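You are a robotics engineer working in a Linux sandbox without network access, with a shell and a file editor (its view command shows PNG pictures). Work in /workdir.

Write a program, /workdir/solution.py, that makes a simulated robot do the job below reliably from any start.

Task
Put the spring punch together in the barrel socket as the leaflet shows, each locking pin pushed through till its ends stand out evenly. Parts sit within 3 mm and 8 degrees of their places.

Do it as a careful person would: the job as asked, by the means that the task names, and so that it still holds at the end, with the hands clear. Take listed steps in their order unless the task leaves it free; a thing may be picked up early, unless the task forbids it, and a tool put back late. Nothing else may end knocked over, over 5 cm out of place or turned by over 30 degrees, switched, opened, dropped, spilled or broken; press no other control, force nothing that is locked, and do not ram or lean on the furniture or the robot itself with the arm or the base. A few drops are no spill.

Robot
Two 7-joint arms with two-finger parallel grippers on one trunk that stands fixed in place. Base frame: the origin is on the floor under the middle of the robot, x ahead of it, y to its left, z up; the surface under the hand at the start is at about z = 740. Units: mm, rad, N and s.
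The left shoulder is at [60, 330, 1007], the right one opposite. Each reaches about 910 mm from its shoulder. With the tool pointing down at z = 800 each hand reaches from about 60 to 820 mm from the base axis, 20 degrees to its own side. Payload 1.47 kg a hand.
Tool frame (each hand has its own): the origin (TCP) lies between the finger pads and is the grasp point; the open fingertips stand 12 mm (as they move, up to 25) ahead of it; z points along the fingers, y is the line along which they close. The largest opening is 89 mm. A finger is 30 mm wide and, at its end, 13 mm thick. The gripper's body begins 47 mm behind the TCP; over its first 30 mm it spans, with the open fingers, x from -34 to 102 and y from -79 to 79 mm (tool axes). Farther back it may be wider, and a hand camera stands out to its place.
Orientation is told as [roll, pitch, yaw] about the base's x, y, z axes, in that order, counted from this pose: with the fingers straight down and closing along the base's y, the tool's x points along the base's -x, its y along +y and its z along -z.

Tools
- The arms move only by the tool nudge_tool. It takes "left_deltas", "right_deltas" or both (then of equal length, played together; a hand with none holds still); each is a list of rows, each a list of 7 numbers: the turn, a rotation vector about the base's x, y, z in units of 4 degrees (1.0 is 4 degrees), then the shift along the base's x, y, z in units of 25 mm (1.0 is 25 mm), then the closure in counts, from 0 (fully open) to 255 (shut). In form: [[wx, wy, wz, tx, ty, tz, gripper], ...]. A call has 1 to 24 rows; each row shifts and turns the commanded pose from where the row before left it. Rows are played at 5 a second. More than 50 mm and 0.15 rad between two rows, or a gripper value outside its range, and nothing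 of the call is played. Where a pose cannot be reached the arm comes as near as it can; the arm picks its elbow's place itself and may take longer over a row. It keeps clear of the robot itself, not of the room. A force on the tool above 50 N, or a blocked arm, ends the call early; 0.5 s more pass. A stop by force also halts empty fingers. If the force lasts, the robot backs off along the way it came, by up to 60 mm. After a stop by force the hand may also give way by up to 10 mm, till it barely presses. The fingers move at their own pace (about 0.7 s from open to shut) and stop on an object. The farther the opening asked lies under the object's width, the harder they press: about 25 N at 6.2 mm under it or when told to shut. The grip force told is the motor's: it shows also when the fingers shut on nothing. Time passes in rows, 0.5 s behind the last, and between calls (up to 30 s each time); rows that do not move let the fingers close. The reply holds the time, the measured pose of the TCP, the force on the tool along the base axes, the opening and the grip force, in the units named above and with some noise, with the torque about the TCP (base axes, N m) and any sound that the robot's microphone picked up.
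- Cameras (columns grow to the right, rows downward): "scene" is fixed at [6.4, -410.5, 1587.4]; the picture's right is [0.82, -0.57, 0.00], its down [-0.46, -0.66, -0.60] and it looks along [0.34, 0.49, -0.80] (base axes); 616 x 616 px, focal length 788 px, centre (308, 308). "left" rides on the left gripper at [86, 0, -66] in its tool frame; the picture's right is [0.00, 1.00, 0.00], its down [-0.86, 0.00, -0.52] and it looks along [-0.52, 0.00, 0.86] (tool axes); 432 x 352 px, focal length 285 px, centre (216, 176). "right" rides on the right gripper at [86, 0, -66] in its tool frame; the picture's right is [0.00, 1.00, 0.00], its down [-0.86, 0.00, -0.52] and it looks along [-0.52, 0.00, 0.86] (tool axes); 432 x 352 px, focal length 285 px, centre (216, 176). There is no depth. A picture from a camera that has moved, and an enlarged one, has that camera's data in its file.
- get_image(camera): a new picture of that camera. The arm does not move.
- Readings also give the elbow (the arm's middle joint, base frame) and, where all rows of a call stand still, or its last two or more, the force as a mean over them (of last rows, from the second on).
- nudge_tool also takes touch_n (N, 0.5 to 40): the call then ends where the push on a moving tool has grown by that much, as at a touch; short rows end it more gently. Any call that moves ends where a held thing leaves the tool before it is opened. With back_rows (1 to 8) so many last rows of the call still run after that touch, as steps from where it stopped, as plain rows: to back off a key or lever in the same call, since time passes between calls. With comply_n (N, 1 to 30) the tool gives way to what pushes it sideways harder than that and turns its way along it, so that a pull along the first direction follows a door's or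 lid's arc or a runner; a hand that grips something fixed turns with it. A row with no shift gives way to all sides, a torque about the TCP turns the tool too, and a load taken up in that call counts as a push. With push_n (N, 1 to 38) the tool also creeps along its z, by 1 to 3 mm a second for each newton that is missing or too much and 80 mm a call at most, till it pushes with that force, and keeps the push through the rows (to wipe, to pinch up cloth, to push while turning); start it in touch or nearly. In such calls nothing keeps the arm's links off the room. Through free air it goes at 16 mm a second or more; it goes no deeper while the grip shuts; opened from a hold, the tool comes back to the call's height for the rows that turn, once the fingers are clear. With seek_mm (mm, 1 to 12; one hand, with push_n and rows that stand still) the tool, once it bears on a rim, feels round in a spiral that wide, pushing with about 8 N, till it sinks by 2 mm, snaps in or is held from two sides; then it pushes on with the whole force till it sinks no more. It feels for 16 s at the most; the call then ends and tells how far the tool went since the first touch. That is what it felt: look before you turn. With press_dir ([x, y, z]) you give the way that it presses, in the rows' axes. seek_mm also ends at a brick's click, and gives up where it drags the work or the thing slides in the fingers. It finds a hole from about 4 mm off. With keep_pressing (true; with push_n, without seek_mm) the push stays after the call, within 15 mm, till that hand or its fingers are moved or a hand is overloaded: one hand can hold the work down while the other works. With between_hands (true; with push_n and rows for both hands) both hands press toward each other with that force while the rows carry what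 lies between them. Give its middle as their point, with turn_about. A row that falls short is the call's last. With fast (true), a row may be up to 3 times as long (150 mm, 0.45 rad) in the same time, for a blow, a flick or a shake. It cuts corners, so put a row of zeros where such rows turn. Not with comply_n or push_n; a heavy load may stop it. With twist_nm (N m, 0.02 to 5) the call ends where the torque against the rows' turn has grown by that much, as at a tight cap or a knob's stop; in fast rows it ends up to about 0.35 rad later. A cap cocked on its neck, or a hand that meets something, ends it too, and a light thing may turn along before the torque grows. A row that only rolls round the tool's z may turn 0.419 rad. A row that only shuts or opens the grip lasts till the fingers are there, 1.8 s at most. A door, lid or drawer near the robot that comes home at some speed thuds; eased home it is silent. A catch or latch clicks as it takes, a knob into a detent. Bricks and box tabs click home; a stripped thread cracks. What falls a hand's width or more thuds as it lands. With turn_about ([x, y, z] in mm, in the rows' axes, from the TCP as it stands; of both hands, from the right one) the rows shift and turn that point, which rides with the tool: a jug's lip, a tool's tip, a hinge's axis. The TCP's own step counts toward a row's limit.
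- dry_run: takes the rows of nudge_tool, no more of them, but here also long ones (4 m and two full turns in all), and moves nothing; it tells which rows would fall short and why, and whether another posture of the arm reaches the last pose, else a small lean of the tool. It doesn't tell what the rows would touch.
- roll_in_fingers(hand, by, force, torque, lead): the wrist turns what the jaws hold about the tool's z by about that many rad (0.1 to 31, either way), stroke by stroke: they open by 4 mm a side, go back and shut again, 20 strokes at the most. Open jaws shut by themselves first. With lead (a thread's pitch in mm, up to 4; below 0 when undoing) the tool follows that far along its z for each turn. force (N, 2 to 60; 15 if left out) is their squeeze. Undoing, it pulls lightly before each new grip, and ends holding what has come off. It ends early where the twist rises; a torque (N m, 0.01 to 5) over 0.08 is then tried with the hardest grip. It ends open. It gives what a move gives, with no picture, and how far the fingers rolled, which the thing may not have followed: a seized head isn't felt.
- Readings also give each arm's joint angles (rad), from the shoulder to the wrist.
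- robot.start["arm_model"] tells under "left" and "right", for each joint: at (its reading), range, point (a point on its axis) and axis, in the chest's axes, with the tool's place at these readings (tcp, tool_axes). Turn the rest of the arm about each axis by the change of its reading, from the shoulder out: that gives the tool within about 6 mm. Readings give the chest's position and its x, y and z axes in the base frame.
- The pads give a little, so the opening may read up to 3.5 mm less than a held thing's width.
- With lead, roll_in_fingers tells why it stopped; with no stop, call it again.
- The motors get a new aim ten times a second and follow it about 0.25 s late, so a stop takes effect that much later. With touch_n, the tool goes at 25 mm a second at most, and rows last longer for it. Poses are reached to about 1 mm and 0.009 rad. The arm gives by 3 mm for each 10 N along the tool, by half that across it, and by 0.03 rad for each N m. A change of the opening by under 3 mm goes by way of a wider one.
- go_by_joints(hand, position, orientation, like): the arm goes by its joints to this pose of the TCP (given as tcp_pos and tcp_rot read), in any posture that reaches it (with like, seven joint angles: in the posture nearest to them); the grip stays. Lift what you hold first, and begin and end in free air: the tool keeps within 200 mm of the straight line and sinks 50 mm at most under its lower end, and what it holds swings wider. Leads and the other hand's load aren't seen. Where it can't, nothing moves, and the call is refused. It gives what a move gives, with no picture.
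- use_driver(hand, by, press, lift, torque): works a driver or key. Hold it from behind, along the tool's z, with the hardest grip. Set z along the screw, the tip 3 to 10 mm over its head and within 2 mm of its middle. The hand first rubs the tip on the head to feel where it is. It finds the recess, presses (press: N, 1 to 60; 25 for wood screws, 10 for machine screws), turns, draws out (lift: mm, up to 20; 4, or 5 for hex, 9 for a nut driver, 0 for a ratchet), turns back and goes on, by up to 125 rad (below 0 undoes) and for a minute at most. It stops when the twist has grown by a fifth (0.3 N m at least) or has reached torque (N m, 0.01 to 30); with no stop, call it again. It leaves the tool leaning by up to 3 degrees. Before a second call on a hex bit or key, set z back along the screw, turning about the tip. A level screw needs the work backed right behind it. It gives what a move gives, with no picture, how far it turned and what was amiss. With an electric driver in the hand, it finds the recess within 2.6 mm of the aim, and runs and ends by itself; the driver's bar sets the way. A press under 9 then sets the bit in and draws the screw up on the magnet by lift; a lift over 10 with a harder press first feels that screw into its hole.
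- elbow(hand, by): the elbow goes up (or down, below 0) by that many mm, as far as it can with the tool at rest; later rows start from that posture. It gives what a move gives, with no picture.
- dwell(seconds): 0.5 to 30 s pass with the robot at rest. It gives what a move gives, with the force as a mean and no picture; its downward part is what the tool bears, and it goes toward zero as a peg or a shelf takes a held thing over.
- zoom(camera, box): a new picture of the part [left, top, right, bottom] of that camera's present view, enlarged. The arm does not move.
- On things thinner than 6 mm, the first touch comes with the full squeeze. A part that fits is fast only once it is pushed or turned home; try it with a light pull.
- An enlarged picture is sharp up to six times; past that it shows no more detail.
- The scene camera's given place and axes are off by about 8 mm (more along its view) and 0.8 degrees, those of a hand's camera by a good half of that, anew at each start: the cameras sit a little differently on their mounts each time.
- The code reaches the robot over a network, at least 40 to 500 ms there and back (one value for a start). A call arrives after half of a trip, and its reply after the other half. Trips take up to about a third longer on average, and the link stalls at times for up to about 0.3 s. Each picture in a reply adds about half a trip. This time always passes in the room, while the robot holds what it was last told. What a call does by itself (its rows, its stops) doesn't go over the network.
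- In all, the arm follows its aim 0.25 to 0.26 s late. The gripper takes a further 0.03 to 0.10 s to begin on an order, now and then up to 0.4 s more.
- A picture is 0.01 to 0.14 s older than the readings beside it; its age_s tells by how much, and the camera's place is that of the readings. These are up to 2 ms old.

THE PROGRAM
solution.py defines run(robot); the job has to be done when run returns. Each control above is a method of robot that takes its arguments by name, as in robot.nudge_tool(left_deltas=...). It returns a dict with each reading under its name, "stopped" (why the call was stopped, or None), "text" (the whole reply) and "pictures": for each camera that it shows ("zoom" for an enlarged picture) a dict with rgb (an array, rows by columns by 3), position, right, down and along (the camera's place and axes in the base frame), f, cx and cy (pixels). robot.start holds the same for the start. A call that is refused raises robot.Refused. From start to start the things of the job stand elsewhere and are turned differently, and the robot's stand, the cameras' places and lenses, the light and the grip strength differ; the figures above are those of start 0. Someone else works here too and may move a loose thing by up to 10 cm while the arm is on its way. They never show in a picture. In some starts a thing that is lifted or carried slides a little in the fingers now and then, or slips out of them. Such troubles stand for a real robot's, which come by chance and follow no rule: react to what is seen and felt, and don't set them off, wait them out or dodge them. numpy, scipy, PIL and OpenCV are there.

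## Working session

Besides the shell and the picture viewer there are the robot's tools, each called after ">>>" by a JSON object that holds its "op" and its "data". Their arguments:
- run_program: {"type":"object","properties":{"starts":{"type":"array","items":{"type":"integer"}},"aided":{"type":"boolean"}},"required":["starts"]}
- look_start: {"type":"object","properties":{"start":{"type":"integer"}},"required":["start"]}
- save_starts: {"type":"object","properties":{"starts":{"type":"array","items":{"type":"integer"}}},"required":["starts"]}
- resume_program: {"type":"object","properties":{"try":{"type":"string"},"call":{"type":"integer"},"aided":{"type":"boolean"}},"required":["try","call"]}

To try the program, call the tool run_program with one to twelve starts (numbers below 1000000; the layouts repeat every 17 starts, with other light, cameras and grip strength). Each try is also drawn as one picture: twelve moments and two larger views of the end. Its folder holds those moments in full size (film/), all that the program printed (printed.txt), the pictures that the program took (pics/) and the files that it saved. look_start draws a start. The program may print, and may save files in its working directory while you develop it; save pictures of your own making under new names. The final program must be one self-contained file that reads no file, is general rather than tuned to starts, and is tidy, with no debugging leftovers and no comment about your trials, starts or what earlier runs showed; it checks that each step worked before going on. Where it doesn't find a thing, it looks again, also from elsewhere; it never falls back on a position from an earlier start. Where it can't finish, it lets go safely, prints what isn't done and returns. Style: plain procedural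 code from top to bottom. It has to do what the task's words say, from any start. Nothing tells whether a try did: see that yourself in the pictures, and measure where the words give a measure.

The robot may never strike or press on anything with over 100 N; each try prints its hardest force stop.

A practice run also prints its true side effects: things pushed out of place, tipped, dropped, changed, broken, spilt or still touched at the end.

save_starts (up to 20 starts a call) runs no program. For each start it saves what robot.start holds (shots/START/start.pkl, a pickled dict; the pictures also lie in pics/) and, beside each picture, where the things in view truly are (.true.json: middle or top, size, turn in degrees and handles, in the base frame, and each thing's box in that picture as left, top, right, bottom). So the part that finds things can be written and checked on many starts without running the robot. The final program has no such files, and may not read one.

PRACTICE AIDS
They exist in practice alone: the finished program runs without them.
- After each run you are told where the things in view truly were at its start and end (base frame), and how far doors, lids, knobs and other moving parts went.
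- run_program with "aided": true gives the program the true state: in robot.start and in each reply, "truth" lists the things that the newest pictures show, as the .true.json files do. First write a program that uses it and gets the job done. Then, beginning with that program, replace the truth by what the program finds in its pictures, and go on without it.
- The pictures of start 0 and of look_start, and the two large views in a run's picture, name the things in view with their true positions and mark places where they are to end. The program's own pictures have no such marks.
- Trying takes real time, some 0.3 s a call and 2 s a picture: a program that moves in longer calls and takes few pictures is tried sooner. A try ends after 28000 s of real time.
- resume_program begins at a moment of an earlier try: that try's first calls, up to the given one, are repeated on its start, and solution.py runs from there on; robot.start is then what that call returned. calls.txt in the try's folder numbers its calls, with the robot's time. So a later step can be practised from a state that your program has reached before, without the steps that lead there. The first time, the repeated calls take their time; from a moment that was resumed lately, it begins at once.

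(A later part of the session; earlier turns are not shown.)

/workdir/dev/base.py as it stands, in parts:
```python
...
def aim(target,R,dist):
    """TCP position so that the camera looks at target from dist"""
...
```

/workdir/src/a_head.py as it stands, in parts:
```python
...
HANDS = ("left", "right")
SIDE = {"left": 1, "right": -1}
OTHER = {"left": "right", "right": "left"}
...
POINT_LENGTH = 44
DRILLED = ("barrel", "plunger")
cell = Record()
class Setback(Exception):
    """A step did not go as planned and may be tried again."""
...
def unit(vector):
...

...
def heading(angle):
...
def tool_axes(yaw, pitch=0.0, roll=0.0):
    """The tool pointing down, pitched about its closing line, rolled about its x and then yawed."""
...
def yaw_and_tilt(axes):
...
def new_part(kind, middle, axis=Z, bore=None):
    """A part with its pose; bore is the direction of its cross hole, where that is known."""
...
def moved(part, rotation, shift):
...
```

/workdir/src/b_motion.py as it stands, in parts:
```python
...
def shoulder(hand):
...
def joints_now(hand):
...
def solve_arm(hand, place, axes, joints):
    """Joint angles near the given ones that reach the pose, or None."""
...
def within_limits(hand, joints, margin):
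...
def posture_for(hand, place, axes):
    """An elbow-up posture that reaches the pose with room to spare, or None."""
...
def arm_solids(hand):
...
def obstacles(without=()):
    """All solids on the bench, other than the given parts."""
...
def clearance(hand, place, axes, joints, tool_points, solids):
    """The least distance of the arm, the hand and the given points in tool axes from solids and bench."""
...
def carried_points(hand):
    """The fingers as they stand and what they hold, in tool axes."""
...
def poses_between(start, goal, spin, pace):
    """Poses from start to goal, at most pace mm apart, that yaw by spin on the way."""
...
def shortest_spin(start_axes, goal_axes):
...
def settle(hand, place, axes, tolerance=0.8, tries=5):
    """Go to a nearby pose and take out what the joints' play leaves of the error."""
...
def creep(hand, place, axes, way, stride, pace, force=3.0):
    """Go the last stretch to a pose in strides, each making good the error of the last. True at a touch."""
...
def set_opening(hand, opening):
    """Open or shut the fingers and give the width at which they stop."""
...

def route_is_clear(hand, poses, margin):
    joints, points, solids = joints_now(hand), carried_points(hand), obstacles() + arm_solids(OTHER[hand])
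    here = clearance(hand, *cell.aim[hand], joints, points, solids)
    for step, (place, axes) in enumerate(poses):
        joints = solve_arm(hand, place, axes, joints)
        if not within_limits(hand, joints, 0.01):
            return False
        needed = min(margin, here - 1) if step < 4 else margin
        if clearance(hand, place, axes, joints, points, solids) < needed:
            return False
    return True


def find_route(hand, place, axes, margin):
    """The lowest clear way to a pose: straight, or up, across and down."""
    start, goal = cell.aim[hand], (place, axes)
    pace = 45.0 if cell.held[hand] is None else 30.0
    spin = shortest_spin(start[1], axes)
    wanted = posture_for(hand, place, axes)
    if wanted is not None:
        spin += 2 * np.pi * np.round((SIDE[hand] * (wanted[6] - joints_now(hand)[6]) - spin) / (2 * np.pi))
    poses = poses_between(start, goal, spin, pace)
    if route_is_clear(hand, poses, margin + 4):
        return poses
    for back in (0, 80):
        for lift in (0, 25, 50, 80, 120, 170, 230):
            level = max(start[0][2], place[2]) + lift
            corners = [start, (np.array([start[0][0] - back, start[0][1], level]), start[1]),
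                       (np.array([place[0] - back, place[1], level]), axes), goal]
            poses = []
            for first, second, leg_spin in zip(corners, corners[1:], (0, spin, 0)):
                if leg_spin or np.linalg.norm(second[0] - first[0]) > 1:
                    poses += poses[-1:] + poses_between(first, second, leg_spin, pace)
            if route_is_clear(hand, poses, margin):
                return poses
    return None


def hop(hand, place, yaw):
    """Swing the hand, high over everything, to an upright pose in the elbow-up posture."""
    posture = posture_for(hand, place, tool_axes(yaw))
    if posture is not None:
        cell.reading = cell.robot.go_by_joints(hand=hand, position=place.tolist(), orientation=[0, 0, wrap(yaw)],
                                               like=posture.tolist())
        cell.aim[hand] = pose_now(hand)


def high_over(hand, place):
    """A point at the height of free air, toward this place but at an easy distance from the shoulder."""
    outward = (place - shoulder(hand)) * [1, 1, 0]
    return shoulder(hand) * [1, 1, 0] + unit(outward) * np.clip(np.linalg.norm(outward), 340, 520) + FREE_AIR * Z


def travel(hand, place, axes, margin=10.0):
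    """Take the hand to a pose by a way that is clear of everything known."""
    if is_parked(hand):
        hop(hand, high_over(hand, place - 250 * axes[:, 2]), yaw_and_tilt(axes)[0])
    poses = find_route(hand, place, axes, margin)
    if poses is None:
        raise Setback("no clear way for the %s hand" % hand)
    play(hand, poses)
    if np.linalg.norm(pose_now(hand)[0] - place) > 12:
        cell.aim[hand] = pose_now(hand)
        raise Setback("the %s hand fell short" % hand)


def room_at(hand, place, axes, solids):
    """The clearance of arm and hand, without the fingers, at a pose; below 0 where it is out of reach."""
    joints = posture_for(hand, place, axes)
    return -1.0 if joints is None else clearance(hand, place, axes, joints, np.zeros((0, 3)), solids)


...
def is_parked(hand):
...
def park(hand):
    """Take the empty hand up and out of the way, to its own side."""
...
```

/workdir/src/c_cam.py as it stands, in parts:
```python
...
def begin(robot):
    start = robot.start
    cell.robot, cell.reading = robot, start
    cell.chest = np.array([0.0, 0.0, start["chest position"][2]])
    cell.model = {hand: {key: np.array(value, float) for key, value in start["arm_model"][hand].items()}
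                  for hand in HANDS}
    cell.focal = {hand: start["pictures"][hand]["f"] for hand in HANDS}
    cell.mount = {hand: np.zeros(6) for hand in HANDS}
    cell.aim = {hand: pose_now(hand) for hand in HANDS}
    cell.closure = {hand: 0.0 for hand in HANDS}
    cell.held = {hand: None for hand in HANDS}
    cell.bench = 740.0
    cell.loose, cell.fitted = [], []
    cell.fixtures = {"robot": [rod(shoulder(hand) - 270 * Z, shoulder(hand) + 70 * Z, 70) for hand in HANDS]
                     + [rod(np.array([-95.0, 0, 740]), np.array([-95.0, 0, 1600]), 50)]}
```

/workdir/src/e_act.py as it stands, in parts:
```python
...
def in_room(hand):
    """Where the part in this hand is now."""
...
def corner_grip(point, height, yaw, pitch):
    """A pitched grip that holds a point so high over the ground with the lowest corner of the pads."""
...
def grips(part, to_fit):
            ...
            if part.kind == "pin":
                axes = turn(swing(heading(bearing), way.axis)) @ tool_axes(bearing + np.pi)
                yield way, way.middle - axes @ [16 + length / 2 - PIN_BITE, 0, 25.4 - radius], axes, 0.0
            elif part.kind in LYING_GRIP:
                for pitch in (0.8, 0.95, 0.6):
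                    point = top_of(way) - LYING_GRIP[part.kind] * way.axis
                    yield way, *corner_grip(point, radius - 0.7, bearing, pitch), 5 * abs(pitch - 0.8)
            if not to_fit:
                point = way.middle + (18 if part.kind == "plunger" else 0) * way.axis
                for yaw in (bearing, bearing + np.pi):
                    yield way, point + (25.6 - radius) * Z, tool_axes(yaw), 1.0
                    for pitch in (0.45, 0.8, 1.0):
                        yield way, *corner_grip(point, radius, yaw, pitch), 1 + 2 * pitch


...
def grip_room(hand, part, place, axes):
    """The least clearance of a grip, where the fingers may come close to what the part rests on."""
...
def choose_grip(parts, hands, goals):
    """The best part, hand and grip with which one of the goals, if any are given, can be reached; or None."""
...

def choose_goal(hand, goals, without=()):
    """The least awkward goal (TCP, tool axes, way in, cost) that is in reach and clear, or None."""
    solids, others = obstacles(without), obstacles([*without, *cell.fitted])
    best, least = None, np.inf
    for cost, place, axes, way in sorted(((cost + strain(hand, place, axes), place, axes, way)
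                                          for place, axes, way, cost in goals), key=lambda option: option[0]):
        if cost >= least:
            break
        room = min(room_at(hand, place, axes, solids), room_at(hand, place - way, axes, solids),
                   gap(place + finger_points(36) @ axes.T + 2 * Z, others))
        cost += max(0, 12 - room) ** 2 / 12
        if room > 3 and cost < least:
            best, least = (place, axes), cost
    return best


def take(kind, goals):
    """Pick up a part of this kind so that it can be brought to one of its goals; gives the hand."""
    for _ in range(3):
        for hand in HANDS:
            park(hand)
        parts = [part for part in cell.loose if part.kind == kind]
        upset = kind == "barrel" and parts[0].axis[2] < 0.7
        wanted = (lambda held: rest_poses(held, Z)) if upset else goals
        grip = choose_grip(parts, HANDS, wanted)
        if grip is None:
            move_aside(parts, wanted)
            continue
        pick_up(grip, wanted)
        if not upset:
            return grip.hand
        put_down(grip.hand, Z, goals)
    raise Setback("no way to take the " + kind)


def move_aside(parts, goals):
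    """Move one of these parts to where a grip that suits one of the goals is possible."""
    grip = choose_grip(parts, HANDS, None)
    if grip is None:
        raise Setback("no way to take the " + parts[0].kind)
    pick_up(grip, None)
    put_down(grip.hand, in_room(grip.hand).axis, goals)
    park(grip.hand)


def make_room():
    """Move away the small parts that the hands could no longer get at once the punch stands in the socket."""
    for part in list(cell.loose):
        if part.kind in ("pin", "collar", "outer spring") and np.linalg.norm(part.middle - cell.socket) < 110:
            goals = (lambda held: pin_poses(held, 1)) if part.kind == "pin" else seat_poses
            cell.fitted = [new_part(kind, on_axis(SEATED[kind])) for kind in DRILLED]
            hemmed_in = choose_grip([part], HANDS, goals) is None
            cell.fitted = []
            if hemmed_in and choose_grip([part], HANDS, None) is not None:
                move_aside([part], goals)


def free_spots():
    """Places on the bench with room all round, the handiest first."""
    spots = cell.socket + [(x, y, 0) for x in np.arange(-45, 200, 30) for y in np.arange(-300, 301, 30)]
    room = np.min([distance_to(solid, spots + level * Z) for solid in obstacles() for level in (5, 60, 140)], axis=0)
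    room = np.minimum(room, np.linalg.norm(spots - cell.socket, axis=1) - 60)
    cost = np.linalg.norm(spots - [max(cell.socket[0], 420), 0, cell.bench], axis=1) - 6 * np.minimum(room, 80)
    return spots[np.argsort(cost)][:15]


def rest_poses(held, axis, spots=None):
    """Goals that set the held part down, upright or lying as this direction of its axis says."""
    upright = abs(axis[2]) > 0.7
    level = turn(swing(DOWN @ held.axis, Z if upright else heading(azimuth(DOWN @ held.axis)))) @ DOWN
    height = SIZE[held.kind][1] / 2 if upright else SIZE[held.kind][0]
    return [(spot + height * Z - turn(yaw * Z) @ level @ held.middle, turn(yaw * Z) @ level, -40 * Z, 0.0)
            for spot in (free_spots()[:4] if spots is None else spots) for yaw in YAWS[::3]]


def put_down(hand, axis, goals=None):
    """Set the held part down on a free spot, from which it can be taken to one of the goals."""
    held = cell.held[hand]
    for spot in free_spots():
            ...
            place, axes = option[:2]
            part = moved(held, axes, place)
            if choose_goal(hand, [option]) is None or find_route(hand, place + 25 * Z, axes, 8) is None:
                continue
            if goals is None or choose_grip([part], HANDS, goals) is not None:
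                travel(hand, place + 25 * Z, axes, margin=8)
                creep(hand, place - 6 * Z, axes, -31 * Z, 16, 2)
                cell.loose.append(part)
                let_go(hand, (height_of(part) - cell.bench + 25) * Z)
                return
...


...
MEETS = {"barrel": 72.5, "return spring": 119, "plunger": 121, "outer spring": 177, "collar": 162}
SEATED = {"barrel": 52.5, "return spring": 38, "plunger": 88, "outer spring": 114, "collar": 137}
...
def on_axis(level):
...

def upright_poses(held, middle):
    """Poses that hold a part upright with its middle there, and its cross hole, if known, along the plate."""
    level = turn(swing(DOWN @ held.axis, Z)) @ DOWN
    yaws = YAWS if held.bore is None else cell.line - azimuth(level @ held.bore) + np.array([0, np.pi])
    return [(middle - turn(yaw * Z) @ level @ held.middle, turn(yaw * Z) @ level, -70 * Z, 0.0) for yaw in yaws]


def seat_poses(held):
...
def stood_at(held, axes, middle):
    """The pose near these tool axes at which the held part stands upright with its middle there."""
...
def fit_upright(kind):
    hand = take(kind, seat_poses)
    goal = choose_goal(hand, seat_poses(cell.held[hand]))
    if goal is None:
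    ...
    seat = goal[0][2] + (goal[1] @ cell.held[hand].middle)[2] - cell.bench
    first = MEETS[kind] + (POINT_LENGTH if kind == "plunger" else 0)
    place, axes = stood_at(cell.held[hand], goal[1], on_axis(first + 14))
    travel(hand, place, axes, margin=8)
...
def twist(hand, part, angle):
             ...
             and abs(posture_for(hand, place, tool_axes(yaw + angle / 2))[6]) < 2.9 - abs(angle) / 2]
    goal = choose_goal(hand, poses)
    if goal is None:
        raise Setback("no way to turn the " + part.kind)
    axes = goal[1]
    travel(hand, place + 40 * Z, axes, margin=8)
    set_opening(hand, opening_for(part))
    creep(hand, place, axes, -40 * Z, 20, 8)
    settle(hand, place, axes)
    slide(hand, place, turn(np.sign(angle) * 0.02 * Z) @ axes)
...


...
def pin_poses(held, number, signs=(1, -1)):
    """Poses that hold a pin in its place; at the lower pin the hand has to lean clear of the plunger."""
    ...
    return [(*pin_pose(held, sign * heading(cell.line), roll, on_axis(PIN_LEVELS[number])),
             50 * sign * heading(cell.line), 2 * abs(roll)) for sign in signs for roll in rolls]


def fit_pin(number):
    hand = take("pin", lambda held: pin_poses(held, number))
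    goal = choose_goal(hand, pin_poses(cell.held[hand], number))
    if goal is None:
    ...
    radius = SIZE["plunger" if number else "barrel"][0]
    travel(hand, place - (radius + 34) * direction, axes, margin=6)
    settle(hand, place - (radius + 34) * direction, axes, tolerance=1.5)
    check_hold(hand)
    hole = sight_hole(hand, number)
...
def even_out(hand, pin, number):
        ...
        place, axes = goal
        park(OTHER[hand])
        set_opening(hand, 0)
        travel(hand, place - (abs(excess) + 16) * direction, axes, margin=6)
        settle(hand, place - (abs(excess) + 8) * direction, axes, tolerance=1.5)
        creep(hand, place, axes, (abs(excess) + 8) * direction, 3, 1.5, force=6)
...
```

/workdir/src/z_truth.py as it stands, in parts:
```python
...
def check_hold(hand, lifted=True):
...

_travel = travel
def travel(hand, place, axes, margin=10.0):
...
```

```bash
cd /workdir/src; python3 - <<'E'
s=open('b_motion.py').read()
a=s.index('def route_is_clear'); b=s.index('def hop(')
s=s[:a]+'''def route_is_clear(hand, poses, margin):
    """Whether the arm can follow these poses and keep the margin, or as much of it as the two ends allow."""
    postures = [joints_now(hand)]
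    for place, axes in poses:
        postures.append(solve_arm(hand, place, axes, postures[-1]))
        if not within_limits(hand, postures[-1], 0.02):
            return False
    points, solids = carried_points(hand), obstacles() + arm_solids(OTHER[hand])
    start, goal = cell.aim[hand], poses[-1]
    here, there = clearance(hand, *start, postures[0], points, solids), clearance(hand, *goal, postures[-1], points, solids)
    return there > 1 and all(
        clearance(hand, place, axes, joints, points, solids) >= min(margin, here - 1 + np.linalg.norm(place - start[0]) / 10,
                                                                    there - 1 + np.linalg.norm(place - goal[0]) / 10)
        for (place, axes), joints in zip(poses, postures[1:]))


def find_route(hand, place, axes, margin):
    """The lowest clear way to a pose: straight, or up, across and down, if need be by a detour."""
    start, goal = cell.aim[hand], (place, axes)
    pace = 45.0 if cell.held[hand] is None else 30.0
    spin = shortest_spin(start[1], axes)
    wanted = posture_for(hand, place, axes)
    if wanted is not None:
        spin += 2 * np.pi * np.round((SIDE[hand] * (wanted[6] - joints_now(hand)[6]) - spin) / (2 * np.pi))
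    poses = poses_between(start, goal, spin, pace)
    if route_is_clear(hand, poses, margin + 4):
        return poses
    outward = unit(((start[0] + place) / 2 - shoulder(hand)) * [1, 1, 0])
    halfway = poses[(len(poses) - 1) // 2][1]
    first_spin = spin * ((len(poses) + 1) // 2) / len(poses)
    for detour in (0, 90, -70):
        for lift in (0, 25, 50, 80, 120, 170, 230):
            level = max(start[0][2], place[2]) + lift
            up, over = np.array([*start[0][:2], level]), np.array([*place[:2], level])
            corners = [start, (up, start[1]), ((up + over) / 2 + detour * outward, halfway), (over, axes), goal]
            poses = []
            for leg, leg_spin in enumerate((0, first_spin, spin - first_spin, 0)):
                if leg in (1, 2) or np.linalg.norm(corners[leg + 1][0] - corners[leg][0]) > 1:
                    poses += poses[-1:] * (leg != 2) + poses_between(*corners[leg:leg + 2], leg_spin, pace)
            if route_is_clear(hand, poses, margin):
                return poses
    return None


'''+s[b:]
open('b_motion.py','w').write(s)

s=open('e_act.py').read()
s=s.replace('''                point = way.middle + (18 if part.kind == "plunger" else 0) * way.axis
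                for yaw in (bearing, bearing + np.pi):
                    yield way, point + (25.6 - radius) * Z, tool_axes(yaw), 1.0
                    for pitch in (0.45, 0.8, 1.0):
                        yield way, *corner_grip(point, radius, yaw, pitch), 1 + 2 * pitch
''','''                for along in {"plunger": (18,), "pin": (0, 14)}.get(part.kind, (0,)):
                    point = way.middle + along * way.axis
                    for yaw in (bearing, bearing + np.pi):
                        yield way, point + (25.6 - radius) * Z, tool_axes(yaw), 0.5
                        for pitch in (0.45, 0.8, 1.0):
                            yield way, *corner_grip(point, radius, yaw, pitch), 1 + 2 * pitch
''')
a=s.index('def move_aside'); b=s.index('def free_spots')
s=s[:a]+'''def move_aside(parts, goals):
    """Move one of these parts to where a grip that suits the goals is possible, or else what hems it in."""
    grip = choose_grip(parts, HANDS, None)
    if grip is None:
        grip, goals = choose_grip(hindrances(parts), HANDS, None), None
    if grip is None:
        raise Setback("no way to take the " + parts[0].kind)
    pick_up(grip, None)
    put_down(grip.hand, in_room(grip.hand).axis, goals)
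    park(grip.hand)


def hindrances(parts):
    """The loose parts without which one of these could be taken."""
    everything, found = cell.loose, []
    for other in everything:
        if other.kind not in ("plunger", "return spring", parts[0].kind):
            cell.loose = [part for part in everything if part is not other]
            found += [other] * (choose_grip(parts, HANDS, None) is not None)
    cell.loose = everything
    return found


def hemmed_in(part):
    """Whether the punch, once it stands in the socket, will keep the hands from this part."""
    goals = (lambda held: pin_poses(held, 1)) if part.kind == "pin" else seat_poses
    cell.fitted = [new_part(kind, on_axis(SEATED[kind])) for kind in (*DRILLED, "outer spring", "collar")]
    grip = choose_grip([part], HANDS, goals)
    cramped = grip is None or grip_room(grip.hand, part, grip.place, grip.axes) < 3
    cell.fitted = []
    return cramped


def make_room():
    """Move away the small parts that lie too close to the socket."""
    for _ in range(5):
        parts = [part for part in cell.loose if part.kind in ("pin", "collar", "outer spring")
                 and np.linalg.norm(part.middle - cell.socket) < 110 and hemmed_in(part)]
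        if not parts:
            return
        move_aside(parts[:1], (lambda held: pin_poses(held, 1)) if parts[0].kind == "pin" else seat_poses)


'''+s[b:]
s=s.replace('''def choose_goal(hand, goals, without=()):
    """The least awkward goal (TCP, tool axes, way in, cost) that is in reach and clear, or None."""''','''def choose_goal(hand, goals, without=(), routed=False):
    """The least awkward goal (TCP, tool axes, way in, cost) that is in reach and clear, or None."""''')
s=s.replace("        if room > 3 and cost < least:\n","        if room > 3 and cost < least and not (routed and find_route(hand, place - way, axes, 6) is None):\n")
s=s.replace("goal = choose_goal(hand, seat_poses(cell.held[hand]))","goal = choose_goal(hand, seat_poses(cell.held[hand]), routed=True)")
s=s.replace("goal = choose_goal(hand, pin_poses(cell.held[hand], number))","goal = choose_goal(hand, pin_poses(cell.held[hand], number), routed=True)")
s=s.replace("if choose_goal(hand, [option]) is None or find_route(hand, place + 25 * Z, axes, 8) is None:","if choose_goal(hand, [option], routed=True) is None:")
s=s.replace('''    """Poses that hold a part upright with its middle there, and its cross hole, if known, along the plate."""
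''','''    """Poses that hold a part upright with its middle there, and its cross hole, if known, along the plate."""
    way = -(start_level(held.kind) + cell.bench - middle[2]) * Z
''').replace("level, -70 * Z, 0.0)","level, way, 0.0)")
s=s.replace('''def upright_poses''','''def start_level(kind):
    """The height from which a part is lowered into its place."""
    return MEETS[kind] + 14 + (POINT_LENGTH if kind == "plunger" else 0)


def upright_poses''')
s=s.replace('''    first = MEETS[kind] + (POINT_LENGTH if kind == "plunger" else 0)
''','').replace("on_axis(first + 14)","on_axis(start_level(kind))")
open('e_act.py','w').write(s)
s=open('z_truth.py').read()
s=s[:s.index("_travel = travel")]
open('z_truth.py','w').write(s)
E
cd ..; cat > /tmp/dbg.py <<'E'

_pu = pick_up
def pick_up(g, goals):
    if goals is None or np.linalg.norm(yaw_and_tilt(g.axes)[1])>.6: print("   GRIP", g.part.kind, g.hand, goals is not None, g.place.round(), np.linalg.norm(yaw_and_tilt(g.axes)[1]).round(2))
    _pu(g, goals)
E
./mk.sh /tmp/sol.py a_head.py b_motion.py c_cam.py e_act.py z_truth.py /tmp/dbg.py;  OMP_NUM_THREADS=1 timeout 550 python3 dev/fake.py /tmp/sol.py $(seq 0 16) 2>&1 | grep -E "####|SETBACK|FAKE|Error|error|look|cal |end t|still|line |GRIP|cpu" | awk '!/FAKE/ || c++<5' | cut -c1-100 | paste -s | sed 's/####/\n/g' | cut -c1-400
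```

```text
 layout 0	end t 450.69999999999135	cpu 5	
 layout 1	   GRIP pin left False [225. -47. 765.] 0.0	end t 481.0999999999902	cpu 5	
 layout 2	   GRIP barrel left True [ 203. -134.  771.] 0.8	SETBACK no clear way for the left hand call 90	   GRIP barrel left True [ 203. -134.  771.] 0.8	SETBACK no clear way for the left hand call 142	   GRIP barrel left True [ 203. -134.  771.] 0.8	SETBACK no clear way for the left hand call 194	end t 232.99999999999923	cpu 3	
 layout 3	   GRIP pin right False [ 273. -390.  769.] 0.8	SETBACK no clear way for the right hand call 333	still holding	cpu 8	
 layout 4	end t 455.7999999999911	cpu 4	
 layout 5	   GRIP collar left False [295. -28. 766.] 0.0	   GRIP pin left False [227. -75. 765.] 0.0	   GRIP pin right False [ 247. -378.  770.] 0.45	end t 560.1999999999937	cpu 6	
 layout 6	   GRIP barrel left False [288.  93. 824.] 0.0	   GRIP pin left False [280.  34. 773.] 0.0	end t 517.799999999989	cpu 7	
 layout 7	   GRIP pin left False [421. -63. 765.] 0.0	end t 486.5999999999899	cpu 5	
 layout 8	end t 451.09999999999127	cpu 6	
 layout 9	end t 447.49999999999136	cpu 5	
 layout 10	end t 451.09999999999127	cpu 5	
 layout 11	end t 447.2999999999915	cpu 3	
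 layout 12	   GRIP pin right False [248. -99. 765.] 0.0	end t 481.8999999999902	cpu 6	
 layout 13	end t 449.4999999999914	cpu 5	
 layout 14	   GRIP collar left False [622.   3. 769.] 0.3	end t 472.99999999999073	cpu 6	
 layout 15	   GRIP pin left False [219. -63. 765.] 0.0	end t 483.59999999999013	cpu 4	
 layout 16	end t 447.2999999999914	cpu 3
```

```bash
cd /workdir/src; python3 - <<'E'
s=open('b_motion.py').read()
s=s.replace('''    outward = (place - shoulder(hand)) * [1, 1, 0]
''','''    outward = (np.maximum(place, [260, -np.inf, 0]) - shoulder(hand)) * [1, 1, 0]
''')
s=s.replace('''    joints = posture_for(hand, place, axes)
    return -1.0 if joints is None''','''    joints = posture_for(hand, place, axes) if (place - 250 * axes[:, 2])[0] > 70 else None
    return -1.0 if joints is None''')
s=s.replace("def travel(hand, place, axes, margin=10.0):","def travel(hand, place, axes, margin=8.0):")
open('b_motion.py','w').write(s)
s=open('e_act.py').read()
s=s.replace("find_route(hand, place - way, axes, 6) is None):\n            best, least = (place, axes), cost","find_route(hand, place - way, axes, 8) is None):\n            best, least = (place, axes, way), cost")
s=s.replace('''def take(kind, goals):''','''def go_before(hand, goals):
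    """Take the hand to where the way into the best of these goals begins; gives that goal."""
    goal = choose_goal(hand, goals, routed=not is_parked(hand))
    if goal is None:
        raise Setback("the %s hand cannot get to its goal" % hand)
    place, axes, way = goal
    travel(hand, place - way, axes)
    settle(hand, place - way, axes, tolerance=1.5)
    return place, axes


def take(kind, goals):''')
s=s.replace('''                travel(hand, place + 25 * Z, axes, margin=8)
                creep(hand, place - 6 * Z, axes, -31 * Z, 16, 2)
''','''                go_before(hand, [option])
                check_hold(hand)
                part = moved(held, axes, place)
                creep(hand, place + 8 * Z, axes, -22 * Z, 22, 5)
                creep(hand, place - 6 * Z, axes, -14 * Z, 14, 1.5)
''').replace("level, -40 * Z, 0.0)\n            for spot","level, -30 * Z, 0.0)\n            for spot")
s=s.replace('''    goal = choose_goal(hand, seat_poses(cell.held[hand]), routed=True)
    if goal is None:
        raise Setback("no way to fit the " + kind)
    seat = goal[0][2] + (goal[1] @ cell.held[hand].middle)[2] - cell.bench
    place, axes = stood_at(cell.held[hand], goal[1], on_axis(start_level(kind)))
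    travel(hand, place, axes, margin=8)
    settle(hand, place, axes, tolerance=1.5)
''','''    place, axes = go_before(hand, seat_poses(cell.held[hand]))
    seat = (place + axes @ cell.held[hand].middle)[2] - cell.bench
''')
s=s.replace('''    goal = choose_goal(hand, poses)
    if goal is None:
        raise Setback("no way to turn the " + part.kind)
    axes = goal[1]
    travel(hand, place + 40 * Z, axes, margin=8)
''','''    axes = go_before(hand, poses)[1]
''')
s=s.replace('''    goal = choose_goal(hand, pin_poses(cell.held[hand], number), routed=True)
    if goal is None:
        raise Setback("no way to fit the pin")
    place, axes = goal
''','''    place, axes = go_before(hand, pin_poses(cell.held[hand], number))
''').replace('''    travel(hand, place - (radius + 34) * direction, axes, margin=6)
    settle(hand, place - (radius + 34) * direction, axes, tolerance=1.5)
''','')
s=s.replace("50 * sign * heading(cell.line), 2 * abs(roll))","46 * sign * heading(cell.line), 2 * abs(roll))")
s=s.replace('''        goal = choose_goal(hand, poses)
        if goal is None:
            break
        place, axes = goal
        park(OTHER[hand])
        set_opening(hand, 0)
        travel(hand, place - (abs(excess) + 16) * direction, axes, margin=6)
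''','''        park(OTHER[hand])
        set_opening(hand, 0)
        place, axes = go_before(hand, poses)
''')
open('e_act.py','w').write(s)
s=open('c_cam.py').read()
s=s.replace("1600]), 50)","1600]), 40)")
open('c_cam.py','w').write(s)
E
cd ..; ./mk.sh /tmp/sol.py a_head.py b_motion.py c_cam.py e_act.py z_truth.py /tmp/dbg.py;  OMP_NUM_THREADS=1 timeout 550 python3 dev/fake.py /tmp/sol.py 2 3 5 9 12 2>&1 | grep -E "####|SETBACK|FAKE|Error|error|look|cal |end t|still|line |GRIP|cpu" | awk '!/FAKE/ || c++<5' | cut -c1-100 | paste -s | sed 's/####/\n/g' | cut -c1-400; ./mk.sh /workdir/solution.py a_head.py b_motion.py c_cam.py e_act.py z_truth.py
```

```text
 layout 2	   GRIP barrel left False [ 216. -134.  766.] 0.0	   GRIP barrel right True [452.  -3. 770.] 0.8	SETBACK no way to take the barrel call 118	   GRIP barrel right False [452.  -2. 765.] 0.6	   GRIP barrel right True [452.  -3. 770.] 0.8	SETBACK no way to take the barrel call 201	   GRIP barrel right False [452.  -2. 765.] 0.6	   GRIP barrel right True [452.  -3. 770.] 0.8	SETBACK no way to
 layout 3	   GRIP pin right False [ 273. -390.  769.] 0.8	end t 489.5999999999899	cpu 8	
 layout 5	   GRIP collar left False [295. -28. 766.] 0.0	   GRIP pin left False [227. -75. 765.] 0.0	   GRIP pin right False [ 247. -378.  770.] 0.45	end t 559.5999999999937	cpu 10	
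 layout 9	end t 448.2999999999913	cpu 7	
 layout 12	   GRIP pin right False [248. -99. 765.] 0.0	end t 481.6999999999902	cpu 6
```

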